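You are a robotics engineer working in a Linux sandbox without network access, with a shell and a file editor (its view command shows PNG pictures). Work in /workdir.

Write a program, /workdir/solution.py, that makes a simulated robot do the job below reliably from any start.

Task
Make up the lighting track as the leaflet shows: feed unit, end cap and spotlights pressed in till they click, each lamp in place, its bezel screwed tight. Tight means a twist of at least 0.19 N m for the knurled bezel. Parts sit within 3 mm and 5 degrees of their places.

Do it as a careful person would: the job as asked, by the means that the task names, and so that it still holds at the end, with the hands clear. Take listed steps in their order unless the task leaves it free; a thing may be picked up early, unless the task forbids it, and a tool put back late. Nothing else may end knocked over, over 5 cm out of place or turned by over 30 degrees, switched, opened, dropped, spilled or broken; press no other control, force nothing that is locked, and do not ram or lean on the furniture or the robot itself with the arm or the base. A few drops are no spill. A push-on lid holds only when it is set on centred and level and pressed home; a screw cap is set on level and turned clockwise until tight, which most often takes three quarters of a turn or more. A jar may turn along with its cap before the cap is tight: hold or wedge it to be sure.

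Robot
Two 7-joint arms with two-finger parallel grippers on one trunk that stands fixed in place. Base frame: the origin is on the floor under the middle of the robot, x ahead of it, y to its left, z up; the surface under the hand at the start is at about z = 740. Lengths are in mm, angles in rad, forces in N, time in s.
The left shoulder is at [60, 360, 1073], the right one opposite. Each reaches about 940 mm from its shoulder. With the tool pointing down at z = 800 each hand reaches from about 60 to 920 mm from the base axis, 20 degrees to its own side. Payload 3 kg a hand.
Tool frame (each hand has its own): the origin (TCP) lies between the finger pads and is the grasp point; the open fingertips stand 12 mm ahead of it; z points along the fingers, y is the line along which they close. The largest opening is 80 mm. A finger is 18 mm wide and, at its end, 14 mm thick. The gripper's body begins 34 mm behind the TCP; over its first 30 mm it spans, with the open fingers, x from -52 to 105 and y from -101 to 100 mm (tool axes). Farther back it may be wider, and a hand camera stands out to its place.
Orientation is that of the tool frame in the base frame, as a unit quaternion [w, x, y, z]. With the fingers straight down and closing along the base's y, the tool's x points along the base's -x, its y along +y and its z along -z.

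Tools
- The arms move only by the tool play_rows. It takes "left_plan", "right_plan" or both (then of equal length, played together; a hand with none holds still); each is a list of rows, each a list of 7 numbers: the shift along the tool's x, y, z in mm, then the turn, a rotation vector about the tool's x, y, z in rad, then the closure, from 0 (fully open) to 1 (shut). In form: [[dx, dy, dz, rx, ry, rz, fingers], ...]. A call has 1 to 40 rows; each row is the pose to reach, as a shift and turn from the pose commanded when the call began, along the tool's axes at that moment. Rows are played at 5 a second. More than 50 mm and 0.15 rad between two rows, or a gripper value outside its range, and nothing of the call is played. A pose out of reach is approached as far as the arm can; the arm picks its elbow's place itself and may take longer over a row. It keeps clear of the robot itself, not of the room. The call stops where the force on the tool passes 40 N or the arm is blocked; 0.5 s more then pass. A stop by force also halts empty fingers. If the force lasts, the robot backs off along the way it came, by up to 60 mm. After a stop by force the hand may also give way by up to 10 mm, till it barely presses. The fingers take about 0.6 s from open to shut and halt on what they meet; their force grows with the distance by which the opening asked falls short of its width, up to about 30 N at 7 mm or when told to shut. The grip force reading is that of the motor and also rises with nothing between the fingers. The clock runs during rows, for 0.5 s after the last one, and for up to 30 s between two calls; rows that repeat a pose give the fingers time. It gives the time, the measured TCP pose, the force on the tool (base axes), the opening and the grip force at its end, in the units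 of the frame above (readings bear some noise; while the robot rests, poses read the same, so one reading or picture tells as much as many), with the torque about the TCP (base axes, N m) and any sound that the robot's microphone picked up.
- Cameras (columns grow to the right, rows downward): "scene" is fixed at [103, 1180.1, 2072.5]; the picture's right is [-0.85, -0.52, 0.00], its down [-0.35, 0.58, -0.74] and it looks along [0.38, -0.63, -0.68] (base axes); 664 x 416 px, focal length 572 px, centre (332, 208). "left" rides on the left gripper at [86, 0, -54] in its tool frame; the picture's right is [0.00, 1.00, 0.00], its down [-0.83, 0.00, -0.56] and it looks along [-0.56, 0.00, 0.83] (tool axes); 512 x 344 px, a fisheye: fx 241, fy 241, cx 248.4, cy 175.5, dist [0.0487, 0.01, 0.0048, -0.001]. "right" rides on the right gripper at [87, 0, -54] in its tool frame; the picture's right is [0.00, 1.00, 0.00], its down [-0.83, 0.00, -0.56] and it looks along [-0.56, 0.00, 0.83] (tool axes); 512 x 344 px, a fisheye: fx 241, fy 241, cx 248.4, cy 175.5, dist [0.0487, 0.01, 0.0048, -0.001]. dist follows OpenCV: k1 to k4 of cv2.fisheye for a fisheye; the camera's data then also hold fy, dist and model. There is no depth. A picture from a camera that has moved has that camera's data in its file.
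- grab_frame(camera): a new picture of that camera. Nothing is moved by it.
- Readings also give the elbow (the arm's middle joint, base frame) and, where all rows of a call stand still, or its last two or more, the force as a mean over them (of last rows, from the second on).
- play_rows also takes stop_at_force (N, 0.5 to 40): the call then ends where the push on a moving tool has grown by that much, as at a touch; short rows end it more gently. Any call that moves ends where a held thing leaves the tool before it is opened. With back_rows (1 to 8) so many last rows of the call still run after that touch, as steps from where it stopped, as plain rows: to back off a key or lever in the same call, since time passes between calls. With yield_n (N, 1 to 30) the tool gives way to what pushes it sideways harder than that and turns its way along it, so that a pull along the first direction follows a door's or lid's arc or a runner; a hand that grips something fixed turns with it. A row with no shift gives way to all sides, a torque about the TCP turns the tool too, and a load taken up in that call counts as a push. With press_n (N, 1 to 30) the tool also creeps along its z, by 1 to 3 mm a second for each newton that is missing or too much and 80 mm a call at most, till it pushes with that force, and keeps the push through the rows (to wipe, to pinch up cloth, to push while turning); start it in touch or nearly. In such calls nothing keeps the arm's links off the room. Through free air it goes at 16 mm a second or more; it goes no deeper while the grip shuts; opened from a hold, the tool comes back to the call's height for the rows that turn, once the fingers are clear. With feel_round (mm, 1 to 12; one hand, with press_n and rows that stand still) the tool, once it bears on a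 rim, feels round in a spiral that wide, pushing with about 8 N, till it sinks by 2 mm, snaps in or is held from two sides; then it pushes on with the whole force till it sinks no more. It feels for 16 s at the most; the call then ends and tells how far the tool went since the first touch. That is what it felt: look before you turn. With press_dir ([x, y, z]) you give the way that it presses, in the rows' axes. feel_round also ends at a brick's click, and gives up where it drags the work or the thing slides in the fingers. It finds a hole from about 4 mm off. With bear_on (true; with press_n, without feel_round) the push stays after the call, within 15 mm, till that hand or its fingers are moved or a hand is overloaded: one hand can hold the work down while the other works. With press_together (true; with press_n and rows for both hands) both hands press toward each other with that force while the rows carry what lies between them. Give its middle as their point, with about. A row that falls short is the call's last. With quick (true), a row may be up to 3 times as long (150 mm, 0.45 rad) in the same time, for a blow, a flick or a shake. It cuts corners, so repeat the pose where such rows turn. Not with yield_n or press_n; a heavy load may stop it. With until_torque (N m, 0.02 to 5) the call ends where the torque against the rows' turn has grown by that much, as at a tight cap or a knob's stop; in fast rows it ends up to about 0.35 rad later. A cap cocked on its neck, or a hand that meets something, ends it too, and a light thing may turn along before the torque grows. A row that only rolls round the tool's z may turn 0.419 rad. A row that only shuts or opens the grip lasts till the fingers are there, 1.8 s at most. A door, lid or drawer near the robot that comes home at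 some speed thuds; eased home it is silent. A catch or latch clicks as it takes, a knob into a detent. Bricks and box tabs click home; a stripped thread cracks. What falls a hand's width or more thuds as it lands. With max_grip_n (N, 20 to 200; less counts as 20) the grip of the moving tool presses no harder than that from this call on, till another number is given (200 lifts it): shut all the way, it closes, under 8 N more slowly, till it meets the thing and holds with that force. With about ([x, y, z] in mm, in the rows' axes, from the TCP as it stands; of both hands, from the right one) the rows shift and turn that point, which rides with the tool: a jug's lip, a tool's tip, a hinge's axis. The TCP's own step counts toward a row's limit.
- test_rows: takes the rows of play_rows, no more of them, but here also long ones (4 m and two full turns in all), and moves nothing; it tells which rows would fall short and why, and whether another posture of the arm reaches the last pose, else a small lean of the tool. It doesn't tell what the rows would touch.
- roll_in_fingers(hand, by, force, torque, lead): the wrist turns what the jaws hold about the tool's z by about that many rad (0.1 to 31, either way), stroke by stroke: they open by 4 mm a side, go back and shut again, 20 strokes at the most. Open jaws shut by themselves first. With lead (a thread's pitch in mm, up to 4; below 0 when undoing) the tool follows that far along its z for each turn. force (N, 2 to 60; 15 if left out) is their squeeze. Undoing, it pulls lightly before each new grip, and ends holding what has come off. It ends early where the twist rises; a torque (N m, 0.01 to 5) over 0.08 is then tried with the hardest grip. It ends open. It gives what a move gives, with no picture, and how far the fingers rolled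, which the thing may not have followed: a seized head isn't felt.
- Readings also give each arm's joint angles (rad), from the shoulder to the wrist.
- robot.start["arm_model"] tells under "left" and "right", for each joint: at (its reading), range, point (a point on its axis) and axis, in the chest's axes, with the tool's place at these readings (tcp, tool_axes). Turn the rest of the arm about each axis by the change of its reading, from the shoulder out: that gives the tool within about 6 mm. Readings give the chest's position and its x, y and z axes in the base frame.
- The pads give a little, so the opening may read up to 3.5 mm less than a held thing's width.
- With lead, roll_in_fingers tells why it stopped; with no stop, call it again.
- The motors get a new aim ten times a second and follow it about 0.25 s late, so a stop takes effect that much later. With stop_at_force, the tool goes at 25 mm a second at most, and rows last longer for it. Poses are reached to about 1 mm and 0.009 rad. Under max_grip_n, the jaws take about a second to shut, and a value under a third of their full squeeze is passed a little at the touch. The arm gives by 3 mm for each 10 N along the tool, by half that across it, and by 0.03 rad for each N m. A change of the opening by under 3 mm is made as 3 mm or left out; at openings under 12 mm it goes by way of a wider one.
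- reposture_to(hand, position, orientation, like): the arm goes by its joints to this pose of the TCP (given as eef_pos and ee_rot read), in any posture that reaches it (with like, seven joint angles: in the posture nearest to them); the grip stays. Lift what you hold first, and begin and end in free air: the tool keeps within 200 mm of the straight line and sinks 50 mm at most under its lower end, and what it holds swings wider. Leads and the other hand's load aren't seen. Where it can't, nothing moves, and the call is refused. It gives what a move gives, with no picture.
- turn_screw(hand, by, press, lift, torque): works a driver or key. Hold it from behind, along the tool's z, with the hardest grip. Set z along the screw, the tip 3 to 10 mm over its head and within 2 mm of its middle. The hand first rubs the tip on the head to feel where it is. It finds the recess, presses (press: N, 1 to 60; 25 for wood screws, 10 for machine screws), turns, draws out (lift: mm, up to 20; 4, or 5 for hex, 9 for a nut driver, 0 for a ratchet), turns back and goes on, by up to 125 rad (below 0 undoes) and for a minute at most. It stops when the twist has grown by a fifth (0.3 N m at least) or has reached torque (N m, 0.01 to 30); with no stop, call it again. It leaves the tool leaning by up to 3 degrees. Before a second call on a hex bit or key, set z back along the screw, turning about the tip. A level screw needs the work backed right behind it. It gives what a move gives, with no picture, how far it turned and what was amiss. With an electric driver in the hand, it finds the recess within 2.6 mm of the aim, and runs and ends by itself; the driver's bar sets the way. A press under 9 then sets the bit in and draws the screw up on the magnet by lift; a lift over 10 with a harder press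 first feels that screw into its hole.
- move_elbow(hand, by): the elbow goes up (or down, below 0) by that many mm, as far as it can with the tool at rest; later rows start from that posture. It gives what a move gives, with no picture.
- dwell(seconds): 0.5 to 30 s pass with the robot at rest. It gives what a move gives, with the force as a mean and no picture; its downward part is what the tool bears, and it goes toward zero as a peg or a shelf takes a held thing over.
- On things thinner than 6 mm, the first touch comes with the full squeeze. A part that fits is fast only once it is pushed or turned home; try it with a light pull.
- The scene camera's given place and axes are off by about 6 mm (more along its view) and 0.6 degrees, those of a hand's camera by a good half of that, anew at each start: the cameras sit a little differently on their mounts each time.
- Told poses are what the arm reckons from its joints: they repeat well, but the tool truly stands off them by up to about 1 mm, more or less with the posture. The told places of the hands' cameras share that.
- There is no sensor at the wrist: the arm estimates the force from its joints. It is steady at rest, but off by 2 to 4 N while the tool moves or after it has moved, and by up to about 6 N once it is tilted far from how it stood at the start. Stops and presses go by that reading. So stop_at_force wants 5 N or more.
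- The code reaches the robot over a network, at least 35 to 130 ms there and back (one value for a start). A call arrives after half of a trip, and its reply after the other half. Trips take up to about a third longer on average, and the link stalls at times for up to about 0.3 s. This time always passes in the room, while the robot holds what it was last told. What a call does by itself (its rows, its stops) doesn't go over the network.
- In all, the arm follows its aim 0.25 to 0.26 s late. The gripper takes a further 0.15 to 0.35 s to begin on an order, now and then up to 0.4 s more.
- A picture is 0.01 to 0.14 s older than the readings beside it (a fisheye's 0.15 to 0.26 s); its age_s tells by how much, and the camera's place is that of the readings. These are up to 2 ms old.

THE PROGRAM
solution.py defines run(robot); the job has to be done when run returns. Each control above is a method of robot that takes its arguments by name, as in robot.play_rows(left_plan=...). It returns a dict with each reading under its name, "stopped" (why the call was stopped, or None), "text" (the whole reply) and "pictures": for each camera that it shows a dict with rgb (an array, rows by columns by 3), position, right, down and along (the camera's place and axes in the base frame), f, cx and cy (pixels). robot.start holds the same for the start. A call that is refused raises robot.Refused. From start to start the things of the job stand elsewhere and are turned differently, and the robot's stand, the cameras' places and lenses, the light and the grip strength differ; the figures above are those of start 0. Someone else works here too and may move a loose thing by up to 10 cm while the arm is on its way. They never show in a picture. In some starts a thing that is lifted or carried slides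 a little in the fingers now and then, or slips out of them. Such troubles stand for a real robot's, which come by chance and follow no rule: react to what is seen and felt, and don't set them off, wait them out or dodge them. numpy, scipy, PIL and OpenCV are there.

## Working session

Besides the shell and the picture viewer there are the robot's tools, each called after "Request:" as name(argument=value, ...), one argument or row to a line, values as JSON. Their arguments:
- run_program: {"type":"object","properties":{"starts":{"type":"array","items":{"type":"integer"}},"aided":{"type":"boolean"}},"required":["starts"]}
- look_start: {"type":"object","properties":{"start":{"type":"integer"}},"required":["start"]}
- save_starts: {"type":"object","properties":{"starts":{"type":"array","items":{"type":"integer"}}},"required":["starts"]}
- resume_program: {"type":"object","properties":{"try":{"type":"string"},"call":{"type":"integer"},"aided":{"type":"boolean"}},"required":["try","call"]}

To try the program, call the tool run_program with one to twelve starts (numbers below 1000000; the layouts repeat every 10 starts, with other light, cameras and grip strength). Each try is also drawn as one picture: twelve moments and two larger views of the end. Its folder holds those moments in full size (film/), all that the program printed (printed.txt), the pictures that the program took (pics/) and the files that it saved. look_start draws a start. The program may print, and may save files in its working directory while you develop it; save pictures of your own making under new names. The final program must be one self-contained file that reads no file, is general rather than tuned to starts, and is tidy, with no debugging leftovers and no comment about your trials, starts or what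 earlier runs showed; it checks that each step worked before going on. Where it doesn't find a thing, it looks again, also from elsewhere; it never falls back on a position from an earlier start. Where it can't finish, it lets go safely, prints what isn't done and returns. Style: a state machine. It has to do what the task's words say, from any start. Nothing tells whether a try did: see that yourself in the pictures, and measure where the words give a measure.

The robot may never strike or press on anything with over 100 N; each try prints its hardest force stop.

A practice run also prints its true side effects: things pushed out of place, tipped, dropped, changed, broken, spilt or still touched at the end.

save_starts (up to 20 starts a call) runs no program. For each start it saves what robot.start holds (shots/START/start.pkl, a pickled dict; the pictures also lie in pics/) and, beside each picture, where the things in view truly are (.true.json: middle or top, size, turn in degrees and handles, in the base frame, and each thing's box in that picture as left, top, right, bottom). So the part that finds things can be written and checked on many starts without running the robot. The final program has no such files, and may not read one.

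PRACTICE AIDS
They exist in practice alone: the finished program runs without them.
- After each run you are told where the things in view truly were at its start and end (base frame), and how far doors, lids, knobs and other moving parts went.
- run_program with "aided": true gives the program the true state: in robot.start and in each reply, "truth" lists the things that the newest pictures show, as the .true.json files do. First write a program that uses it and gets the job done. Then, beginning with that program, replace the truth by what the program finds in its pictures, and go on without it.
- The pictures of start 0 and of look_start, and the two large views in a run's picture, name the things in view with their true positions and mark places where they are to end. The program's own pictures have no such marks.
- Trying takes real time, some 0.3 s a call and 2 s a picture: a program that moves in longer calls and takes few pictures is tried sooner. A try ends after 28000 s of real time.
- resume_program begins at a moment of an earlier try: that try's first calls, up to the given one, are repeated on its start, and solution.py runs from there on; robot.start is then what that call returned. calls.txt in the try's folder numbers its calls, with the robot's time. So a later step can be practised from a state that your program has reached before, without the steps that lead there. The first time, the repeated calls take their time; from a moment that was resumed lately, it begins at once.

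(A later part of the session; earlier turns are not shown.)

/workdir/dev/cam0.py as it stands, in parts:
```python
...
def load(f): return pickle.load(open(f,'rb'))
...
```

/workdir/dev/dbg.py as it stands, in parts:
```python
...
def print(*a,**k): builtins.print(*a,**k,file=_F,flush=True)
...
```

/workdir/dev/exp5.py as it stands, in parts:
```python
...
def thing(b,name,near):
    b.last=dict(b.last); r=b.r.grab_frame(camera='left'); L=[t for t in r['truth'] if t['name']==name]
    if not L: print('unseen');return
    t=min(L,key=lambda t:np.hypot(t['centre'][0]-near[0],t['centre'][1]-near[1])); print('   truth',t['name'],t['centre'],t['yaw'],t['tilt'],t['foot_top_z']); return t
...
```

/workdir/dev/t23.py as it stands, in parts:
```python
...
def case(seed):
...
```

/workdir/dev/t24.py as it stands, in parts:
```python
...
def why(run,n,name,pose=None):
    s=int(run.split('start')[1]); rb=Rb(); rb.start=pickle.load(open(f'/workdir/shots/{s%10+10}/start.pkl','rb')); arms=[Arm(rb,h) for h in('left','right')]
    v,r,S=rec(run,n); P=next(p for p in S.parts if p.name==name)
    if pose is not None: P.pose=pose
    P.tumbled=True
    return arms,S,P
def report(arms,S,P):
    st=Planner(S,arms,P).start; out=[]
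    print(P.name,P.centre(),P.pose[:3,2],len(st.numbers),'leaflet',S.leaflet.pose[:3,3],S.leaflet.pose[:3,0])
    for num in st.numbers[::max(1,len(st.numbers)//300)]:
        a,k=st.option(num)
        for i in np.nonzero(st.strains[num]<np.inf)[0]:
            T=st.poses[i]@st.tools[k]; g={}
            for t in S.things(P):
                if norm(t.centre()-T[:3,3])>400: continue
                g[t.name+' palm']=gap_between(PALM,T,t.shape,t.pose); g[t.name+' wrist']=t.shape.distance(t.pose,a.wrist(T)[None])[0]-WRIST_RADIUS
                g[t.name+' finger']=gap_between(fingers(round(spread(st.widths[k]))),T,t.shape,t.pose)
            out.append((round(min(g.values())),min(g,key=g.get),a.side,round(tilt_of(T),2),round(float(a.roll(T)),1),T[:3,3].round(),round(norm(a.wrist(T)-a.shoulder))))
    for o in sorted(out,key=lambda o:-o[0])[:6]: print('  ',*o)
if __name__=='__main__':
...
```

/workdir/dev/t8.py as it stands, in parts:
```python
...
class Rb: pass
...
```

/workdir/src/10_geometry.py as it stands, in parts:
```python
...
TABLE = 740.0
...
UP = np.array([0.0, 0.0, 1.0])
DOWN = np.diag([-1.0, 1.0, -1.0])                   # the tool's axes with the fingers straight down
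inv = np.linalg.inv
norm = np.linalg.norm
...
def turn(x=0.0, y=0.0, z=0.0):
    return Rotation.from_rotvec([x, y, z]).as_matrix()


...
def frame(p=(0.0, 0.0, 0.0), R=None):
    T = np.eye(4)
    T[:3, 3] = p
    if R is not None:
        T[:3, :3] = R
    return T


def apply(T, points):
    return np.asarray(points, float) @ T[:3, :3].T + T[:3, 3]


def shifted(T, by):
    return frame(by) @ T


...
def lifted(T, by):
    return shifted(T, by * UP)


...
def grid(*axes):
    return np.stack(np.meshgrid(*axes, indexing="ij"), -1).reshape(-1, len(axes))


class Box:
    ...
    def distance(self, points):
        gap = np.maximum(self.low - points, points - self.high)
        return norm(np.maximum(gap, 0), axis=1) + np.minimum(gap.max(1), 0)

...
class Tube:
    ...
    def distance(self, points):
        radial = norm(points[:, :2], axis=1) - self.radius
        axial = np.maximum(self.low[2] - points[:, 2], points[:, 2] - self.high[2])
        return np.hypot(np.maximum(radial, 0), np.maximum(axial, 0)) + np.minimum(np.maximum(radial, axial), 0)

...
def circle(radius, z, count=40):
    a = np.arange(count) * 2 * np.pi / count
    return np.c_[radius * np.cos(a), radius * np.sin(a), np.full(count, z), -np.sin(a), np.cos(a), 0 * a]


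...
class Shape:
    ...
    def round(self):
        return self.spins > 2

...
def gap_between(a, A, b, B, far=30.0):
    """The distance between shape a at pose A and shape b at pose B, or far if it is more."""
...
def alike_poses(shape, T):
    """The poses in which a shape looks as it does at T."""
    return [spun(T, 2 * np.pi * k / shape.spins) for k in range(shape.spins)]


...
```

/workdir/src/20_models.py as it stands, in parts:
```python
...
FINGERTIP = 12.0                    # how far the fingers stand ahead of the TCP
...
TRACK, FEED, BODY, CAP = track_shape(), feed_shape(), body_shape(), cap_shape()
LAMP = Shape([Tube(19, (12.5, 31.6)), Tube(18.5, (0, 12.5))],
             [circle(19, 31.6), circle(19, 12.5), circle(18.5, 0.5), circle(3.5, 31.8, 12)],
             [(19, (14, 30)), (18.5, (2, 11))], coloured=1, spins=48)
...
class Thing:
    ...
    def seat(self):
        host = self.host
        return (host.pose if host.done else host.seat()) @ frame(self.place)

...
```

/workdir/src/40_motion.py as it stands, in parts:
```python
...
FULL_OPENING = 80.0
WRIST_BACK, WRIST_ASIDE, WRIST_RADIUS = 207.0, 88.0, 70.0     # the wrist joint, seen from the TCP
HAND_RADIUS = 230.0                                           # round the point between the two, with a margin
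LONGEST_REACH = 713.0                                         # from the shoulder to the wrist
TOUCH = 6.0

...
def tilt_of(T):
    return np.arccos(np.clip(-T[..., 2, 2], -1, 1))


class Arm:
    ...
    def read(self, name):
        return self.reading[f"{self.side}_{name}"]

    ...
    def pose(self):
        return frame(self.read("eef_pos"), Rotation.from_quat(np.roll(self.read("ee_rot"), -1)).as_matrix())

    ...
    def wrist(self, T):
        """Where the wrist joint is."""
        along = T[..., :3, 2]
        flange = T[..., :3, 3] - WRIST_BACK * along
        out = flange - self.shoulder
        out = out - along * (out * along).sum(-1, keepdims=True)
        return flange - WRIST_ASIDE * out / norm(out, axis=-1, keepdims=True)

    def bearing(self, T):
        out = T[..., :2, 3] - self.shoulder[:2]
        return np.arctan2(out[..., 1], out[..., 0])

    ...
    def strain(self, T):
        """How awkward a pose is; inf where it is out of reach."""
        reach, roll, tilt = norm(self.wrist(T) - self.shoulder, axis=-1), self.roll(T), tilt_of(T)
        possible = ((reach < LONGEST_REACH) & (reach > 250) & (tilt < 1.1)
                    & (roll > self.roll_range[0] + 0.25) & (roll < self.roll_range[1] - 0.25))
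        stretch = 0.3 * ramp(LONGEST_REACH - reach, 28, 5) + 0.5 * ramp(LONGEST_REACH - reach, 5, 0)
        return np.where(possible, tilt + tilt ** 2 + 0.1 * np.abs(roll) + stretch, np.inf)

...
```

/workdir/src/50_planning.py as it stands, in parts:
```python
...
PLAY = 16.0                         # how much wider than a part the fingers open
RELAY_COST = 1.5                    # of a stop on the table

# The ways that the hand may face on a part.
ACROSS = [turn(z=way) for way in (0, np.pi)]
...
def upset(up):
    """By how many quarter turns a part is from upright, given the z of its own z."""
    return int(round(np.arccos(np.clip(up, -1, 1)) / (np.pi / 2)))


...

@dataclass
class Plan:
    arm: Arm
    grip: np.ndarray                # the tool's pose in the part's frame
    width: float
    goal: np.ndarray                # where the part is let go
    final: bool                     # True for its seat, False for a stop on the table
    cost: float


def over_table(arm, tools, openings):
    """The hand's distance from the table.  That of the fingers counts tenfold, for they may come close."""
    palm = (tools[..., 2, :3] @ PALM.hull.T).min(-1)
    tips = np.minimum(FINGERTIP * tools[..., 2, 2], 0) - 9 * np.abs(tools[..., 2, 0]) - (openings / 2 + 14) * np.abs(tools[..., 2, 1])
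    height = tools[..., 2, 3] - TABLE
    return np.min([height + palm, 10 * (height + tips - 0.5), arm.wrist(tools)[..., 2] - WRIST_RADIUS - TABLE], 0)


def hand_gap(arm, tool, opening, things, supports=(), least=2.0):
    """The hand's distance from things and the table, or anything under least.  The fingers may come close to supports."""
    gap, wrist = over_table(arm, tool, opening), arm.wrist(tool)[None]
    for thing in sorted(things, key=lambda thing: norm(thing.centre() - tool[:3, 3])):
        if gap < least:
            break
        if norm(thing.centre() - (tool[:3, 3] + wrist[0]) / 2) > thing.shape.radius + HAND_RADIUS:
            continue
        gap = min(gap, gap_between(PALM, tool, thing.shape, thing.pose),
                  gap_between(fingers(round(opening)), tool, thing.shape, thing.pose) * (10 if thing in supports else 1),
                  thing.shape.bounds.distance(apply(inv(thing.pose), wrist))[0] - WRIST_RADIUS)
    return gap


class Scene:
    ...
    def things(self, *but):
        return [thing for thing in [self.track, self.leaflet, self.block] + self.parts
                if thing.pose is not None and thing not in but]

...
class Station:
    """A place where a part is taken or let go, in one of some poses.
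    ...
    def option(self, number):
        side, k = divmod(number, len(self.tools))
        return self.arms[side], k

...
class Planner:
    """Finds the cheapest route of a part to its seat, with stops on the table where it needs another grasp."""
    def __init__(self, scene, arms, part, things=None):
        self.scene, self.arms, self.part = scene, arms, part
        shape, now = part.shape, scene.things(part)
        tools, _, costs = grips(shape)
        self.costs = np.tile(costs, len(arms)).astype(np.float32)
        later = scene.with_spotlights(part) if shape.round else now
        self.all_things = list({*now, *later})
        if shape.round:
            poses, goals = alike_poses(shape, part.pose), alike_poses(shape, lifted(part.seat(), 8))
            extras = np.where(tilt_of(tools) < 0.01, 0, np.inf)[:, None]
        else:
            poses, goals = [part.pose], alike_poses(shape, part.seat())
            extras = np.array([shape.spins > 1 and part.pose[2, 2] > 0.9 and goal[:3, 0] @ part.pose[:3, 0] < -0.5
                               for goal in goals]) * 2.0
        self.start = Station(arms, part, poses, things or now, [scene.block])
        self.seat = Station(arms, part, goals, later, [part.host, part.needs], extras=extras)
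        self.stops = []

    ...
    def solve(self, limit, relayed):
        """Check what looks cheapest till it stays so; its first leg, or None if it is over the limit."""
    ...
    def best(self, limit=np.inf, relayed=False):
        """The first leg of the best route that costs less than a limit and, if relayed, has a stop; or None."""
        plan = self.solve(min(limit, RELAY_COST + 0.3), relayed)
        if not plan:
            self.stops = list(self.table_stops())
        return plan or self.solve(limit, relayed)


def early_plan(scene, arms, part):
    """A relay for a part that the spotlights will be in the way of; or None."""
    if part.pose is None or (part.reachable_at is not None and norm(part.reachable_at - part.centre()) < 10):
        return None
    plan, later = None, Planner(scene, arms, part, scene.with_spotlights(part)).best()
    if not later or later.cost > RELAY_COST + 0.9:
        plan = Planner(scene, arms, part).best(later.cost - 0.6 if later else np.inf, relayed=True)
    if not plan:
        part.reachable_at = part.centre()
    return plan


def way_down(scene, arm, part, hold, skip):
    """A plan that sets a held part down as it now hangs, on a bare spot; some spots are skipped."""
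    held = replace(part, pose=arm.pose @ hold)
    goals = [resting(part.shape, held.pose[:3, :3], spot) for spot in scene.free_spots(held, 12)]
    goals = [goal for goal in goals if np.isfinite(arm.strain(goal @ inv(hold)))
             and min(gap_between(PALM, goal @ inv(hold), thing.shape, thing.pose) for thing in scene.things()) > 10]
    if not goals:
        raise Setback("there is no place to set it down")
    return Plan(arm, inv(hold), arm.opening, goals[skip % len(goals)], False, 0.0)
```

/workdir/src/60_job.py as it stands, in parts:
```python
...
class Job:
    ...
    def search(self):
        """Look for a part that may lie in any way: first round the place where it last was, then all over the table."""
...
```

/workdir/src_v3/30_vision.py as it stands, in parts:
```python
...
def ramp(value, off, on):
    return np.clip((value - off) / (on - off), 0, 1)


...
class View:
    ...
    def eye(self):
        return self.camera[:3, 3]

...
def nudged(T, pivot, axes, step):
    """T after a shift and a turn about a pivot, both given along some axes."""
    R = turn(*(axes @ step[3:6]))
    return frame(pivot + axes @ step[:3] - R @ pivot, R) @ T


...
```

View /workdir/v/a.png

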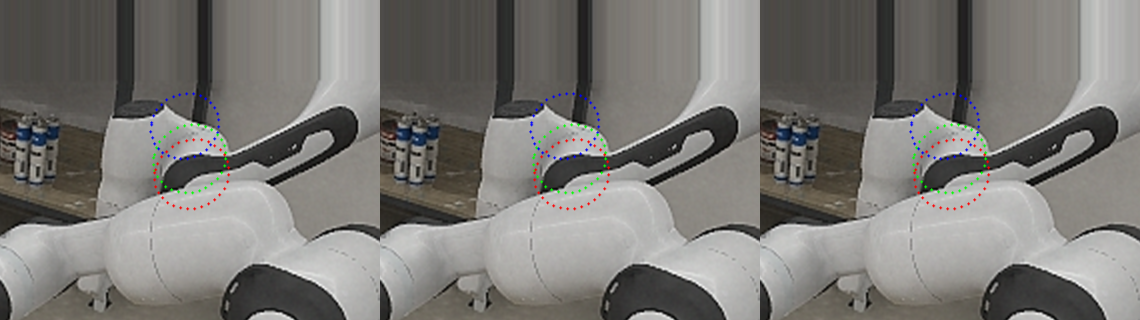

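Request:
run_program(
  starts=[10],
  aided=true,
)

```text
start 10: the program ran to its end; ended at 167 s after 109 calls; force stops 2, the hardest at 40 N; side effects: none; picture: runs/018_start10/film.png
truly, at the start (base frame, mm): lamp module middle [658.0, -232.0, 756.0], turned -94.0 degrees; lamp module middle [677.0, -299.0, 756.0], turned -120.0 degrees; lamp module middle [612.0, -39.0, 756.0], turned -120.0 degrees; track feed unit middle [815.0, 389.0, 778.0], turned -90.0 degrees; track end cap middle [697.0, -73.0, 754.0], turned -115.0 degrees; spotlight body middle [901.0, 485.0, 806.0], turned -90.0 degrees; knurled bezel middle [786.0, -325.0, 754.0], turned -93.0 degrees; spotlight body middle [815.0, 485.0, 806.0], turned -90.0 degrees; knurled bezel middle [758.0, -174.0, 754.0], turned -96.0 degrees; spotlight body middle [901.0, 389.0, 806.0], turned -90.0 degrees; knurled bezel middle [877.0, 16.0, 754.0], turned -73.0 degrees
truly, at the end (base frame, mm): lamp module middle [658.0, -232.0, 756.0], turned -94.0 degrees; lamp module middle [677.0, -299.0, 756.0], turned -120.0 degrees; lamp module middle [588.0, -115.0, 756.0], turned -116.0 degrees; track feed unit middle [815.0, 389.0, 778.0], turned -90.0 degrees; track end cap middle [697.0, -73.0, 754.0], turned -115.0 degrees; spotlight body middle [901.0, 485.0, 806.0], turned -90.0 degrees; knurled bezel middle [786.0, -325.0, 754.0], turned -93.0 degrees; spotlight body middle [552.0, 474.0, 765.0], turned 58.0 degrees; knurled bezel middle [758.0, -174.0, 754.0], turned -96.0 degrees; spotlight body middle [901.0, 389.0, 806.0], turned -90.0 degrees; knurled bezel middle [875.0, 38.0, 754.0], turned -74.0 degrees; slotted block middle [858.0, 437.0, 751.0],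 turned -90.0 degrees
knurled bezel lean 0.5 F 8.0 touch 5.2 moved [-4.6 22.  -0.4] [0.1, -3.7, 7.1] None
     (array([877.,  16., 754.]), -73.0, 0) -> (array([875.,  38., 754.]), -74.0, 0) d [-2. 22.  0.]
knurled bezel lean 0.6 F 5.0 touch 31.8 moved [-30.4  38.9 -24.1] [1.3, -3.3, 3.8] None
     (array([875.,  38., 754.]), -74.0, 0) -> (array([875.,  38., 754.]), -74.0, 0) d [0. 0. 0.]
lamp module lean 0.3 F 8.0 touch 44.6 moved [-60.3   0.1 -57.4] [0.8, -1.0, -0.6] None
     (array([612., -39., 756.]), -120.0, 0) -> (array([612., -39., 756.]), -120.0, 0) d [0. 0. 0.]
lamp module lean 0.0 F 5.0 touch -10.2 moved [  0.4  58.5 -21.5] [-0.5, -6.7, 7.7] None
     (array([612., -39., 756.]), -120.0, 0) -> (array([589., -55., 756.]), -116.0, 0) d [-23. -16.   0.]
lamp module lean 0.6 F 12.0 touch 5.6 moved [  0.1 -57.9  -0.2] [-0.6, 3.9, 11.0] None
     (array([589., -55., 756.]), -116.0, 0) -> (array([ 588., -115.,  756.]), -116.0, 0) d [ -1. -60.   0.]
(array([815., 485., 806.]), -90.0, 0)
spotlight body lean 0.3 F 8.0 touch 1.8 moved [ 60.4   0.  -16.4] [-1.4, -1.6, 1.6] None
     (array([567., 438., 766.]), 57.0, 90) -> (array([572., 445., 765.]), 55.0, 90) d [ 5.  7. -1.]
spotlight body lean 0.5 F 8.0 touch 4.7 moved [ 1.2 58.9  3.4] [4.0, -4.8, 10.0] None
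     (array([572., 445., 765.]), 55.0, 90) -> (array([560., 464., 766.]), 57.0, 90) d [-12.  19.   1.]
spotlight body lean 0.3 F 8.0 touch 2.9 moved [-60.2   0.  -18.4] [-0.3, -0.3, 1.8] None
     (array([560., 464., 766.]), 57.0, 90) -> (array([551., 476., 765.]), 58.0, 90) d [-9. 12. -1.]
spotlight body lean 0.0 F 8.0 touch 0.5 moved [ 0.  -5.5  0.2] [0.8, 0.1, 2.0] stopped in row 4 (left hand): the force on the tool passed its limit at 40 N (the readings are from after the stop); the commanded pose is now the measured one
     (array([551., 476., 765.]), 58.0, 90) -> (array([552., 474., 765.]), 58.0, 90) d [ 1. -2.  0.]
```

```bash
cd /workdir; export OMP_NUM_THREADS=1 OPENBLAS_NUM_THREADS=1; cat > dev/t25.py <<'E'
exec(open('/workdir/dev/t8.py').read().split("if __name__")[0])
rb=Rb(); rb.start=pickle.load(open('/workdir/shots/10/start.pkl','rb')); arms={h:Arm(rb,h) for h in('left','right')}
def fk(h,q):
    m=rb.start['arm_model'][h]; T=frame(rb.start['chest position'])
    for j in range(7):
        if j==5: w=apply(T,m['point'][5]); a=T[:3,:3]@m['axis'][5]
        p=np.array(m['point'][j]); R=turn(*(np.array(m['axis'][j])*(q[j]-m['at'][j]))); T=T@frame(p-R@p,R)
    return w,a,apply(T,m['tcp'])
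rows=[]
for f in glob.glob('/workdir/runs/01[67]_*/calls.pkl'):
    for n,st,name,k,r in pickle.load(open(f,'rb')):
        h='left' if 'left_eef_pos' in r else 'right'; q=r[h+'_ee_rot']; T=frame(r[h+'_eef_pos'],Rotation.from_quat([*q[1:],q[0]]).as_matrix())
        if st!='grip': continue
        w,a,t=fk(h,r[h+'_joint angles']); A=arms[h]; W=A.wrist(T); out=T[:3,3]-207*T[:3,2]-W; s=np.cross(out/88,T[:3,2])
        rows.append((tilt_of(T),norm(W-A.shoulder),norm(t-T[:3,3]),norm(w-W),(w-W)[2],(w-90*a-(W-90*s))[2],np.degrees(np.arccos(np.clip(a@s,-1,1))),s[2]))
rows=np.array(rows); print(len(rows))
for t0,t1 in((0,.1),(.1,.4),(.4,.7),(.7,1.2)):
    for r0,r1 in((0,600),(600,680),(680,700),(700,720)):
        m=(rows[:,0]>=t0)&(rows[:,0]<t1)&(rows[:,1]>=r0)&(rows[:,1]<r1)
        if m.any(): x=rows[m]; print((t0,t1),(r0,r1),m.sum(),'tcp',x[:,2].max().round(),'wrist',np.percentile(x[:,3],[50,100]).round(),'dz',x[:,4].min().round(),'dz end',x[:,5].min().round(),'ang',np.percentile(x[:,6],[50,100]).round(),'s_z',x[:,7].min().round(2),x[:,7].max().round(2))
E
timeout 300 python3 dev/t25.py
```

```text
894
(0, 0.1) (0, 600) 264 tcp 2.0 wrist [ 8. 64.] dz -5.0 dz end -3.0 ang [ 6. 43.] s_z -0.04 0.08
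(0, 0.1) (600, 680) 312 tcp 2.0 wrist [ 7. 36.] dz -1.0 dz end -1.0 ang [ 4. 23.] s_z -0.01 0.04
(0, 0.1) (680, 700) 139 tcp 2.0 wrist [ 5. 25.] dz -1.0 dz end -2.0 ang [ 3. 16.] s_z -0.01 0.04
(0, 0.1) (700, 720) 35 tcp 2.0 wrist [ 4. 10.] dz -1.0 dz end -1.0 ang [3. 6.] s_z -0.01 0.04
(0.1, 0.4) (0, 600) 24 tcp 2.0 wrist [ 4. 15.] dz -1.0 dz end -1.0 ang [ 3. 10.] s_z -0.08 0.13
(0.1, 0.4) (600, 680) 9 tcp 1.0 wrist [2. 5.] dz -1.0 dz end -1.0 ang [1. 3.] s_z 0.03 0.14
(0.1, 0.4) (680, 700) 16 tcp 2.0 wrist [ 2. 11.] dz -1.0 dz end -3.0 ang [1. 7.] s_z -0.06 0.03
(0.1, 0.4) (700, 720) 53 tcp 2.0 wrist [12. 26.] dz -2.0 dz end -8.0 ang [ 8. 17.] s_z -0.23 0.09
(0.4, 0.7) (0, 600) 3 tcp 1.0 wrist [128. 128.] dz 46.0 dz end 86.0 ang [93. 93.] s_z -0.04 -0.04
(0.4, 0.7) (680, 700) 2 tcp 1.0 wrist [6. 6.] dz 1.0 dz end -2.0 ang [4. 4.] s_z 0.04 0.04
(0.4, 0.7) (700, 720) 28 tcp 2.0 wrist [ 6. 26.] dz -6.0 dz end -12.0 ang [ 4. 16.] s_z -0.42 0.04
(0.7, 1.2) (0, 600) 3 tcp 1.0 wrist [53. 54.] dz -4.0 dz end -48.0 ang [35. 35.] s_z -0.2 -0.18
(0.7, 1.2) (600, 680) 3 tcp 1.0 wrist [1. 1.] dz -1.0 dz end -2.0 ang [1. 1.] s_z 0.06 0.06
(0.7, 1.2) (700, 720) 3 tcp 1.0 wrist [3. 4.] dz -1.0 dz end -3.0 ang [2. 2.] s_z 0.0 0.01
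```

```bash
cd /workdir; rm -rf src_v4; cp -r src src_v4; python3 - <<'E'
import re
def sub(f,a,b,n=1):
    s=open(f).read(); assert s.count(a)>=1,(f,a); open(f,'w').write(s.replace(a,b) if n==0 else s.replace(a,b,n))
M,P,J='src/40_motion.py','src/50_planning.py','src/60_job.py'
sub(M,'''WRIST_BACK, WRIST_ASIDE, WRIST_RADIUS = 207.0, 88.0, 70.0     # the wrist joint, seen from the TCP
HAND_RADIUS = 230.0                                           # round the point between the two, with a margin
LONGEST_REACH = 713.0                                         # from the shoulder to the wrist
''','''WRIST_BACK, WRIST_ASIDE = 207.0, 88.0               # the wrist joint, seen from the TCP
DRUM, DRUM_RADIUS = (10.0, -35.0, -80.0), 57.0      # its housing, as balls along its axis
HAND_RADIUS = 250.0                                 # round the point between TCP and wrist, with a margin
LONGEST_REACH = 713.0                               # from the shoulder to the wrist
''')
sub(M,'''    def bearing(self, T):''','''    def drum(self, T):
        """The middles of the balls that fill the wrist's housing."""
        wrist = self.wrist(T)
        axis = np.cross(T[..., :3, 3] - wrist, T[..., :3, 2]) / WRIST_ASIDE
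        return np.array([wrist + offset * axis for offset in DRUM])

    def bearing(self, T):''')
sub(P,'''arm.wrist(tools)[..., 2] - WRIST_RADIUS - TABLE], 0)''','''drum - TABLE], 0)''')
sub(P,'''    height = tools[..., 2, 3] - TABLE
''','''    height, drum = tools[..., 2, 3] - TABLE, arm.drum(tools)[..., 2].min(0) - DRUM_RADIUS - 10
''')
sub(P,'''    gap, wrist = over_table(arm, tool, opening), arm.wrist(tool)[None]''','''    gap, drum = over_table(arm, tool, opening), arm.drum(tool)''')
sub(P,'''(tool[:3, 3] + wrist[0]) / 2)''','''(tool[:3, 3] + drum[1]) / 2)''')
sub(P,'''thing.shape.bounds.distance(apply(inv(thing.pose), wrist))[0] - WRIST_RADIUS)''','''thing.shape.distance(thing.pose, drum).min() - DRUM_RADIUS)''')
sub(P,'''def over_table(arm''','''@dataclass
class Shove:
    arm: Arm
    start: np.ndarray               # the pose of the shut fingers beside a part
    shift: np.ndarray               # their level move from there
    cost: float


def over_table(arm''')
sub(P,'''        if shape.round:
            poses, goals = alike_poses(shape, part.pose), alike_poses(shape, lifted(part.seat(), 8))
''','''        if shape.round:
            poses, goals = alike_poses(shape, part.pose), alike_poses(shape, lifted(part.seat(), 8))
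''')
sub(P,'''        return plan or self.solve(limit, relayed)

''','''        return plan or self.solve(limit, relayed)

    def best_shove(self):
        """For a part that has no route, a push toward a place from where it has one; or None."""
        part, start, best, limit = self.part, self.start, None, np.inf

        def room(shift):
            return min(gap_between(part.shape, shifted(part.pose, shift), thing.shape, thing.pose) for thing in start.things)

        for way in circle(1, 0, 12)[:, :3]:
            free = next((far - 10 for far in range(10, 170, 10) if room(far * way) < min(room(0 * way) - 1, 3)), 160)
            shove = free and shove_along(self.arms, part, way, min(free, LONGEST_SHOVE), start.things)
            for travel in {min(free, far) for far in (LONGEST_SHOVE, 110, 160)} if shove else ():
                self.start = Station(self.arms, part, frame(travel * way) @ start.poses, start.things, start.supports)
                plan = self.solve(limit - shove.cost - travel / 60, False)
                if plan:
                    best, limit = shove, plan.cost + shove.cost + travel / 60
        self.start = start
        return best


def shove_along(arms, part, way, travel, things):
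    """The handiest push of the shut fingers that takes a part so far along a level way; or None."""
    centre = part.centre()
    skin = apply(part.pose, part.shape.skin) - centre
    behind = -(skin[np.abs(skin @ np.cross(UP, way)) < 14] @ way).min()
    options = []
    for arm, (lean, swing, roll, lead) in itertools.product(arms, grid(np.arange(6) * 0.2, [-1, -0.5, 0, 0.5, 1], range(-2, 3), [20, 35])):
        R = turn(z=arm.bearing(frame(centre)) + swing) @ turn(y=-lean) @ turn(z=0.8 * roll - swing) @ DOWN
        start = frame(centre - (behind + lead) * way - 6 * UP - FINGERTIP * R[:, 2], R)
        tools = np.array([lifted(start, 50)] + [shifted(start, share * (lead + travel - 10) * way) for share in (0, 0.33, 0.67, 1)])
        options.append((arm.strain(tools).max() + 0.01 * lead, arm, tools))
    best = None
    for cost, arm, tools in sorted(options, key=lambda option: option[0]):
        if cost >= (best.cost if best else np.inf):
            break
        gap = hand_gap(arm, tools[1], 0, [part])
        for tool in tools:
            gap = min(gap, hand_gap(arm, tool, 0, things)) if gap > 2 else gap
        cost += 2 * ramp(gap, 14, 2) ** 2
        if gap > 2 and (not best or cost < best.cost):
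            best = Shove(arm, tools[1], tools[-1, :3, 3] - tools[1, :3, 3], cost)
    return best

''')
sub(P,'''RELAY_COST = 1.5                    # of a stop on the table
''','''RELAY_COST = 1.5                    # of a stop on the table
LONGEST_SHOVE = 60                  # how far a part is pushed before it is looked at again
''')
E
cat > dev/t26.py <<'E'
exec(open('/workdir/dev/t23.py').read().split("if __name__")[0])
def run_case(tag,arms,S,P):
    out=''; t0=time.time(); c=P.centre()
    for leg in range(8):
        pn=Planner(S,arms,P); pl=pn.best()
        if pl is None:
            sh=pn.best_shove()
            if sh is None: out+=' > NONE'; break
            w=sh.shift/norm(sh.shift); out+=f" > SHOVE {sh.arm.side[0]} {sh.shift[:2].round()} c{sh.cost:.1f} t{tilt_of(sh.start):.1f}"; P.pose=shifted(P.pose,w*min(60,norm(sh.shift)-10)); continue
        A=P.pose@pl.grip; out+=f" > {pl.arm.side[0]}{upset(pl.goal[2,2])} c{pl.cost:.1f} t{tilt_of(A):.1f}/{tilt_of(pl.goal@pl.grip):.1f}"
        if pl.final: break
        P.pose=pl.goal
    print(tag,f"{P.name:15s}",c[:2].round(),P.pose[2,:3].round(1),out,f'[{time.time()-t0:.0f}]',flush=True)
if __name__=='__main__':
  for a in sys.argv[1:]:
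    if a=='real':
        exec(open('/workdir/dev/t24.py').read().split("import collections")[1].split('def report')[0])
        run_case('53',*why('017_start53',49,'gold bezel',frame((875,37,740)))); run_case('47',*why('017_start47',44,'black spotlight'))
    else:
        s,arms,S,P,up,g=case(int(a)); run_case(f'{a} gap{g:.0f} {up.round(1)}',arms,S,P)
E
export OMP_NUM_THREADS=1 OPENBLAS_NUM_THREADS=1; (timeout 550 python3 dev/t26.py real 78 126 143 > /tmp/a.txt 2>&1 &  timeout 550 python3 dev/t26.py 150 156 165 192 > /tmp/b.txt 2>&1; wait); cat /tmp/a.txt /tmp/b.txt
```

```text
Traceback (most recent call last):
  File "/workdir/dev/t26.py", line 1, in <module>
    exec(open('/workdir/dev/t23.py').read().split("if __name__")[0])
    ~~~~^^^^^^^^^^^^^^^^^^^^^^^^^^^^^^^^^^^^^^^^^^^^^^^^^^^^^^^^^^^^
  File "<string>", line 2
    exec(open('/workdir/dev/t8.py').read().split("
                                                 ^
SyntaxError: unterminated string literal (detected at line 2)
Traceback (most recent call last):
  File "/workdir/dev/t26.py", line 1, in <module>
    exec(open('/workdir/dev/t23.py').read().split("if __name__")[0])
    ~~~~^^^^^^^^^^^^^^^^^^^^^^^^^^^^^^^^^^^^^^^^^^^^^^^^^^^^^^^^^^^^
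  File "<string>", line 2
    exec(open('/workdir/dev/t8.py').read().split("
                                                 ^
SyntaxError: unterminated string literal (detected at line 2)
```

```bash
cd /workdir; sed -i '1s/.*/exec(open("\/workdir\/dev\/t23.py").read().split("\\nif __name__")[0])/' dev/t26.py; export OMP_NUM_THREADS=1 OPENBLAS_NUM_THREADS=1; (timeout 550 python3 dev/t26.py real 78 126 143 > /tmp/a.txt 2>&1 &  timeout 550 python3 dev/t26.py 150 156 165 192 > /tmp/b.txt 2>&1; wait); cat /tmp/a.txt /tmp/b.txt
```

```text
53 gold bezel      [875.  37.] [0. 0. 1.]  > NONE [3]
47 black spotlight [830. 153.] [ 0.1  1.  -0. ]  > SHOVE l [  0. -70.] c2.0 t0.0 > NONE [36]
78 gap2 [0. 0. 1.] white bezel     [782.  42.] [0. 0. 1.]  > NONE [11]
126 gap15 [0. 1. 0.] white spotlight [637. 399.] [0. 1. 0.]  > SHOVE l [-42. -74.] c1.2 t0.4 > l0 c5.3 t0.5/1.1 [51]
143 gap11 [ 0.  0. -1.] gold bezel      [782. 114.] [ 0.  0. -1.]  > NONE [13]
150 gap30 [ 0.  0. -1.] gold bezel      [885.  -4.] [ 0.  0. -1.]  > NONE [5]
156 gap5 [0.3 1.  0. ] black spotlight [800. 406.] [0.3 1.  0. ]  > NONE [13]
165 gap0 [ 0.  0. -1.] gold bezel      [771.  -2.] [ 0.  0. -1.]  > NONE [12]
192 gap26 [0. 1. 0.] end cap         [788.   2.] [ 0. -0.  1.]  > SHOVE l [35. 61.] c3.1 t0.2 > l0 c6.1 t0.5/1.0 > r0 c0.1 t0.0/0.0 [18]
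```

```bash
cd /workdir; sed -i 's/t.shape.distance(t.pose,a.wrist(T)\[None\])\[0\]-WRIST_RADIUS/t.shape.distance(t.pose,a.drum(T)).min()-DRUM_RADIUS/; s/out\[:6\]/out[:3]/; s/\[:6\]: print/[:3]: print/' dev/t24.py; cat > dev/t27.py <<'E'
exec(open("/workdir/dev/t26.py").read().split("\nif __name__")[0])
exec(open('/workdir/dev/t24.py').read().split("import collections")[1].split('\nif __name__')[0])
def near(S,P): print('   near',[(t.name,t.centre()[:2].round().tolist()) for t in S.things(P) if norm((t.centre()-P.centre())[:2])<220 and t.shape is not LAMP])
def show(arms,S,P): report(arms,S,P); near(S,P)
if __name__=='__main__':
    show(*why('017_start53',49,'gold bezel',frame((875,37,740))))
    a,S,P=why('017_start47',44,'black spotlight'); P.pose=shifted(P.pose,(0,-60,0)); show(a,S,P)
    for seed in (78,143,150,156,165): show(*case(seed)[1:4])
E
export OMP_NUM_THREADS=1 OPENBLAS_NUM_THREADS=1; timeout 550 python3 dev/t27.py
```

```text
gold bezel [875.    37.   754.35] [0. 0. 1.] 34 leaflet [905. 313. 740.] [-0.31 -0.95  0.  ]
   -1 gold spotlight wrist left 0.71 -2.5 [865.  34. 768.] 712
   -1 gold spotlight wrist left 0.79 -2.5 [865.  34. 768.] 709
   -1 gold spotlight wrist left 0.86 -2.5 [865.  34. 768.] 706
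   near [('end cap', [725.0, 60.0]), ('gold spotlight', [725.0, 135.0])]
black spotlight [829.6   92.59 763.28] [-0.17 -0.99 -0.01] 250 leaflet [924. 112. 740.] [ 0.08 -1.    0.  ]
   -13 gold spotlight palm left 0.16 -1.4 [822.  56. 771.] 711
   -13 white spotlight palm left 0.28 -1.4 [821.  56. 771.] 690
   -13 gold spotlight palm left 0.16 1.8 [822.  56. 771.] 711
   near [('track', [725.0, 150.0]), ('leaflet', [1000.0, 118.0]), ('end cap', [725.0, -40.0]), ('white spotlight', [725.0, 125.0]), ('gold spotlight', [726.0, 35.0]), ('gold bezel', [764.0, -92.0])]
white bezel [781.56  41.91 754.35] [0. 0. 1.] 203 leaflet [1036.   71.  740.] [ 0.28 -0.96  0.  ]
   -7 gold spotlight palm left 0.0 -0.1 [786.  40. 768.] 712
   -8 gold spotlight palm left 0.0 0.1 [786.  40. 768.] 712
   -9 gold spotlight palm left 0.0 -3.3 [786.  39. 768.] 712
   near [('track', [725.0, 150.0]), ('end cap', [725.0, -40.0]), ('black spotlight', [725.0, 215.0]), ('white spotlight', [725.0, 125.0]), ('gold spotlight', [725.0, 35.0]), ('black bezel', [725.0, 215.0]), ('gold bezel', [794.0, -100.0])]
gold bezel [781.57 113.84 754.35] [ 0. -0. -1.] 158 leaflet [901. 304. 740.] [-0.3  -0.96  0.  ]
   -4 leaflet palm left 0.08 -0.8 [785. 107. 773.] 697
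   -4 track finger left 0.16 -0.7 [785. 107. 773.] 711
   -5 gold spotlight palm left 0.0 -0.6 [786. 108. 773.] 687
   near [('track', [725.0, 250.0]), ('end cap', [725.0, 60.0]), ('black spotlight', [725.0, 315.0]), ('white spotlight', [725.0, 225.0]), ('gold spotlight', [725.0, 135.0]), ('white bezel', [725.0, 225.0])]
gold bezel [884.96  -3.81 754.35] [-0.  0. -1.] 0 leaflet [966.  89. 740.] [-0.02 -1.    0.  ]
   near [('leaflet', [1042.0, 87.0]), ('end cap', [725.0, -40.0]), ('white spotlight', [725.0, 125.0]), ('gold spotlight', [725.0, 35.0]), ('white bezel', [725.0, 125.0])]
black spotlight [800.17 406.28 766.  ] [ 0.47 -0.88  0.  ] 438 leaflet [999. 218. 740.] [-0.14 -0.99  0.  ]
   1 white spotlight palm left 0.52 -1.1 [812. 389. 774.] 705
   1 white spotlight palm left 0.47 -1.1 [811. 393. 774.] 710
   0 track palm left 0.58 -1.0 [814. 385. 774.] 701
   near [('track', [725.0, 350.0]), ('feed unit', [725.0, 505.0]), ('white spotlight', [725.0, 325.0]), ('gold spotlight', [639.0, 550.0])]
gold bezel [771.29  -1.88 754.35] [ 0.  0. -1.] 210 leaflet [904.  67. 740.] [-0.08 -1.    0.  ]
   -6 gold spotlight finger right 0.63 1.0 [771.  -2. 771.] 666
   -6 gold spotlight finger right 0.63 1.0 [771.  -4. 776.] 664
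   -7 track finger right 0.16 -1.7 [769.   3. 776.] 713
   near [('track', [725.0, 150.0]), ('leaflet', [980.0, 61.0]), ('end cap', [725.0, -40.0]), ('white spotlight', [725.0, 125.0]), ('gold spotlight', [725.0, 35.0]), ('white bezel', [804.0, -187.0])]
```

```bash
cd /workdir; cat > dev/t28.py <<'E'
import glob,re,sys,pickle
for f in sorted(sum((glob.glob(f'/workdir/runs/{p}_*/log.txt') for p in sys.argv[1:]),[])):
    L=open(f).read().split('\n'); src=''
    for i,l in enumerate(L):
        if l.startswith('APPROACH'): src=re.search(r'at\[([^\]]*)\]',l); src=src and src[1].split()[:2]; goal=re.search(r'(left|right) (seat|\[[^\]]*\])',l); goal=goal and goal[0]
        if re.search('slipped out|isn.t where',l) and not l.startswith(' '):
            z=re.search(r' z([\d.]+) ',L[i-1]); name=l.split(':')[0]
            ex=[m for m in (re.search(r'examine '+name+r'.* q(0.[6-9]\d|0.5[6-9]) \[([^\]]*)\].*tilt(\S+)',x) for x in L[i:i+40]) if m]
            print(f.split('/')[3][:3],f.split('start')[1][:2],name[:11].ljust(11),'slip' if 'slip' in l else 'gone',*[round(float(x)) for x in src or []],'z',z and round(float(z[1])),'->',*([round(float(x)) for x in ex[0][2].split()]+[ex[0][3].split('/')[-1]] if ex else ['?']))
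E
python3 dev/t28.py 015 016 017
```

```text
016 20 gold bezel  slip 874 15 z 836 -> 876 37 754 0
016 20 pink lamp   slip 580 -99 z 863 -> 565 -111 757 0
016 28 end cap     slip 828 84 z 825 -> 790 39 755 0
016 36 feed unit   slip 570 601 z 848 -> 553 443 758 90
016 36 feed unit   slip 549 380 z 818 -> 510 383 758 90
016 36 feed unit   slip 526 384 z 835 -> 413 367 758 90
016 37 black spotl gone 932 503 z None -> 931 502 806 0
016 38 gold spotli slip 809 379 z 993 -> 880 290 764 90
016 38 black spotl slip 842 469 z 942 -> 841 468 806 0
016 41 gold spotli slip 767 468 z 929 -> 764 470 806 0
016 43 black bezel slip 808 -205 z 812 -> 812 -196 754 0
017 44 black spotl gone 866 488 z None -> 865 489 805 0
017 47 black spotl slip 930 503 z 937 -> 830 152 763 90
017 48 pink lamp   slip 657 -278 z 821 -> 631 -202 756 0
017 51 white bezel slip 601 -141 z 933 -> 573 -170 755 0
017 58 pink lamp   slip 601 -120 z 862 -> 588 -127 756 0
017 58 gold bezel  slip 794 -100 z 870 -> 803 -83 755 0
```

```bash
cd /workdir; python3 - <<'E'
import re
def sub(f,a,b):
    s=open(f).read(); assert s.count(a)==1,(f,a,s.count(a)); open(f,'w').write(s.replace(a,b))
M,P,J='src/40_motion.py','src/50_planning.py','src/60_job.py'
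s=open(P).read()
a=s.index('    def best_shove(self):'); b=s.index('def early_plan(')
s=s[:a]+'''    def best_shove(self):
        """For a part that has no route, a shove toward a pose from which it has one; or None."""
        part, start, best, limit = self.part, self.start, None, np.inf

        def room(move):
            return min(gap_between(part.shape, move @ part.pose, thing.shape, thing.pose) for thing in start.things)

        least = min(room(np.eye(4)) - 1, 3)
        for tip, way, drags, motion in strokes(part):
            moves = {far: nudged(np.eye(4), part.centre(), np.eye(3), far * motion) for far in range(10, 170, 10)}
            free = next((far - 10 for far, move in moves.items() if room(move) < least), 160)
            length = min(free, LONGEST_SHOVE) + LEAD * (not drags)
            shove = free and handiest_shove(self.arms, part, tip, length * way, drags, start.things)
            for far in sorted({min(free, far) for far in (LONGEST_SHOVE, 110, 160)}) if shove else ():
                self.start = Station(self.arms, part, moves[far] @ start.poses, start.things, start.supports)
                plan = self.solve(limit - shove.cost - far / 40, False)
                if plan:
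                    best, limit = shove, plan.cost + shove.cost + far / 40
        return best


def strokes(part):
    """Ways to move a part with the shut fingers: a drag on a flat top, a push at its middle, or one at an end.

    Yields where their tip starts, its way, whether it drags, and the part's shift and turn for each mm.
    """
    centre = part.centre()
    skin = apply(part.pose, part.shape.skin) - centre
    for way in circle(1, 0, 12)[:, :3]:
        if abs(part.pose[2, 2]) > 0.98 or part.shape in (FEED, CAP):
            yield centre + skin[:, 2].max() * UP, way, True, np.r_[way, 0, 0, 0]
        side = np.cross(UP, way)
        half = np.ptp(skin @ side) / 2
        for aside in (0, 16 - half, half - 16) if half > 50 else (0,):
            behind = (skin[np.abs(skin @ side - aside) < 14] @ way).min() - LEAD - 10
            motion = np.r_[FOOTPRINT ** 2 * way, -aside * UP] / (FOOTPRINT ** 2 + aside ** 2)
            yield centre + aside * side + behind * way - 6 * UP, way, False, motion


def handiest_shove(arms, part, tip, shift, drags, things):
    """The best arm and attitude for a stroke of the fingertips, or None."""
    options = []
    for arm, (lean, swing, roll) in itertools.product(arms, grid(np.arange(11) * 0.1, np.arange(-3, 4) * 0.4, np.arange(-4, 3) * 0.8)):
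        R = turn(z=arm.bearing(frame(tip)) + swing) @ turn(y=-lean) @ turn(z=roll - swing) @ DOWN
        start = frame(tip - FINGERTIP * R[:, 2], R)
        tools = np.array([lifted(start, 50)] + [shifted(start, share * shift) for share in np.linspace(0, 1, 4)])
        options.append((arm.strain(tools).max(), arm, tools))
    best, limit = None, np.inf
    for strain, arm, tools in sorted(options, key=lambda option: option[0]):
        if strain >= limit:
            break
        gap = np.inf if drags else 5 * hand_gap(arm, tools[1], 0, [part])
        for tool in tools:
            gap = min(gap, hand_gap(arm, tool, 0, things)) if gap > 2 else gap
        cost = strain + 2 * ramp(gap, 14, 2) ** 2
        if gap > 2 and cost < limit:
            best, limit = Shove(arm, tools[1], shift, drags, cost), cost
    return best


'''+s[b:]
open(P,'w').write(s)
sub(P,'''    start: np.ndarray               # the pose of the shut fingers beside a part
    shift: np.ndarray               # their level move from there
''','''    start: np.ndarray               # the pose of the shut fingers beside a part, or on it
    shift: np.ndarray               # their level move from there
    drags: bool
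''')
sub(P,'''LONGEST_SHOVE = 60                  # how far a part is pushed before it is looked at again
''','''LONGEST_SHOVE = 60                  # how far a part is pushed before it is looked at again
LEAD = 12.0                         # the gap at which the fingers come down beside it
FOOTPRINT = 30.0                    # the mean distance from its middle at which a long part rubs on the table
''')
s=open('dev/t26.py').read()
s=s.replace('''            w=sh.shift/norm(sh.shift); out+=f" > SHOVE {sh.arm.side[0]} {sh.shift[:2].round()} c{sh.cost:.1f} t{tilt_of(sh.start):.1f}"; P.pose=shifted(P.pose,w*min(60,norm(sh.shift)-10)); continue''',
'''            w=sh.shift/norm(sh.shift); tip=apply(sh.start,(0,0,12)); m=next(m for t,_,d,m in strokes(P) if norm(t-tip)<1 and norm(_-w)<.01)
            out+=f" > {'DRAG' if sh.drags else 'TURN' if m[5] else 'PUSH'} {sh.arm.side[0]} {sh.shift[:2].round()} c{sh.cost:.1f} t{tilt_of(sh.start):.1f}"; P.pose=nudged(P.pose,P.centre(),np.eye(3),m*(norm(sh.shift)-LEAD*(not sh.drags))); continue''')
open('dev/t26.py','w').write(s)
E
export OMP_NUM_THREADS=1 OPENBLAS_NUM_THREADS=1; (timeout 570 python3 dev/t26.py real 78 126 143 > /tmp/a.txt 2>&1 &  timeout 570 python3 dev/t26.py 150 156 165 192 > /tmp/b.txt 2>&1; wait); cat /tmp/a.txt /tmp/b.txt
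```

```text
53 gold bezel      [875.  37.] [0. 0. 1.]  > NONE [6]
47 black spotlight [830. 153.] [ 0.  1. -0.]  > TURN l [ 36. -62.] c0.8 t0.3 > l1 c5.8 t0.0/0.1 > l0 c3.1 t0.7/0.9 [62]
78 gap2 [0. 0. 1.] white bezel     [782.  42.] [0. 0. 1.]  > NONE [24]
126 gap15 [0. 1. 0.] white spotlight [637. 399.] [0. 1. 0.]  > TURN l [ 0. 72.] c0.0 t0.0 > l0 c3.7 t0.5/1.1 [61]
143 gap11 [ 0.  0. -1.] gold bezel      [782. 114.] [ 0.  0. -1.]  > NONE [22]
150 gap30 [ 0.  0. -1.] gold bezel      [885.  -4.] [ 0.  0. -1.]  > NONE [11]
156 gap5 [0.3 1.  0. ] black spotlight [800. 406.] [0.3 1.  0. ]  > TURN l [-19.  11.] c0.7 t0.2 > l1 c7.4 t0.4/0.4 > l0 c3.0 t0.7/0.9 [52]
165 gap0 [ 0.  0. -1.] gold bezel      [771.  -2.] [-0. -0.  1.]  > DRAG r [ -0. -60.] c2.2 t0.5 > r1 c13.2 t1.0/0.5 > r0 c5.3 t1.0/0.5 > l0 c0.0 t0.0/0.0 [162]
192 gap26 [0. 1. 0.] end cap         [788.   2.] [ 0. -0.  1.]  > DRAG l [52. 30.] c0.7 t0.3 > l0 c5.7 t0.5/1.0 > r0 c0.1 t0.0/0.0 [21]
```

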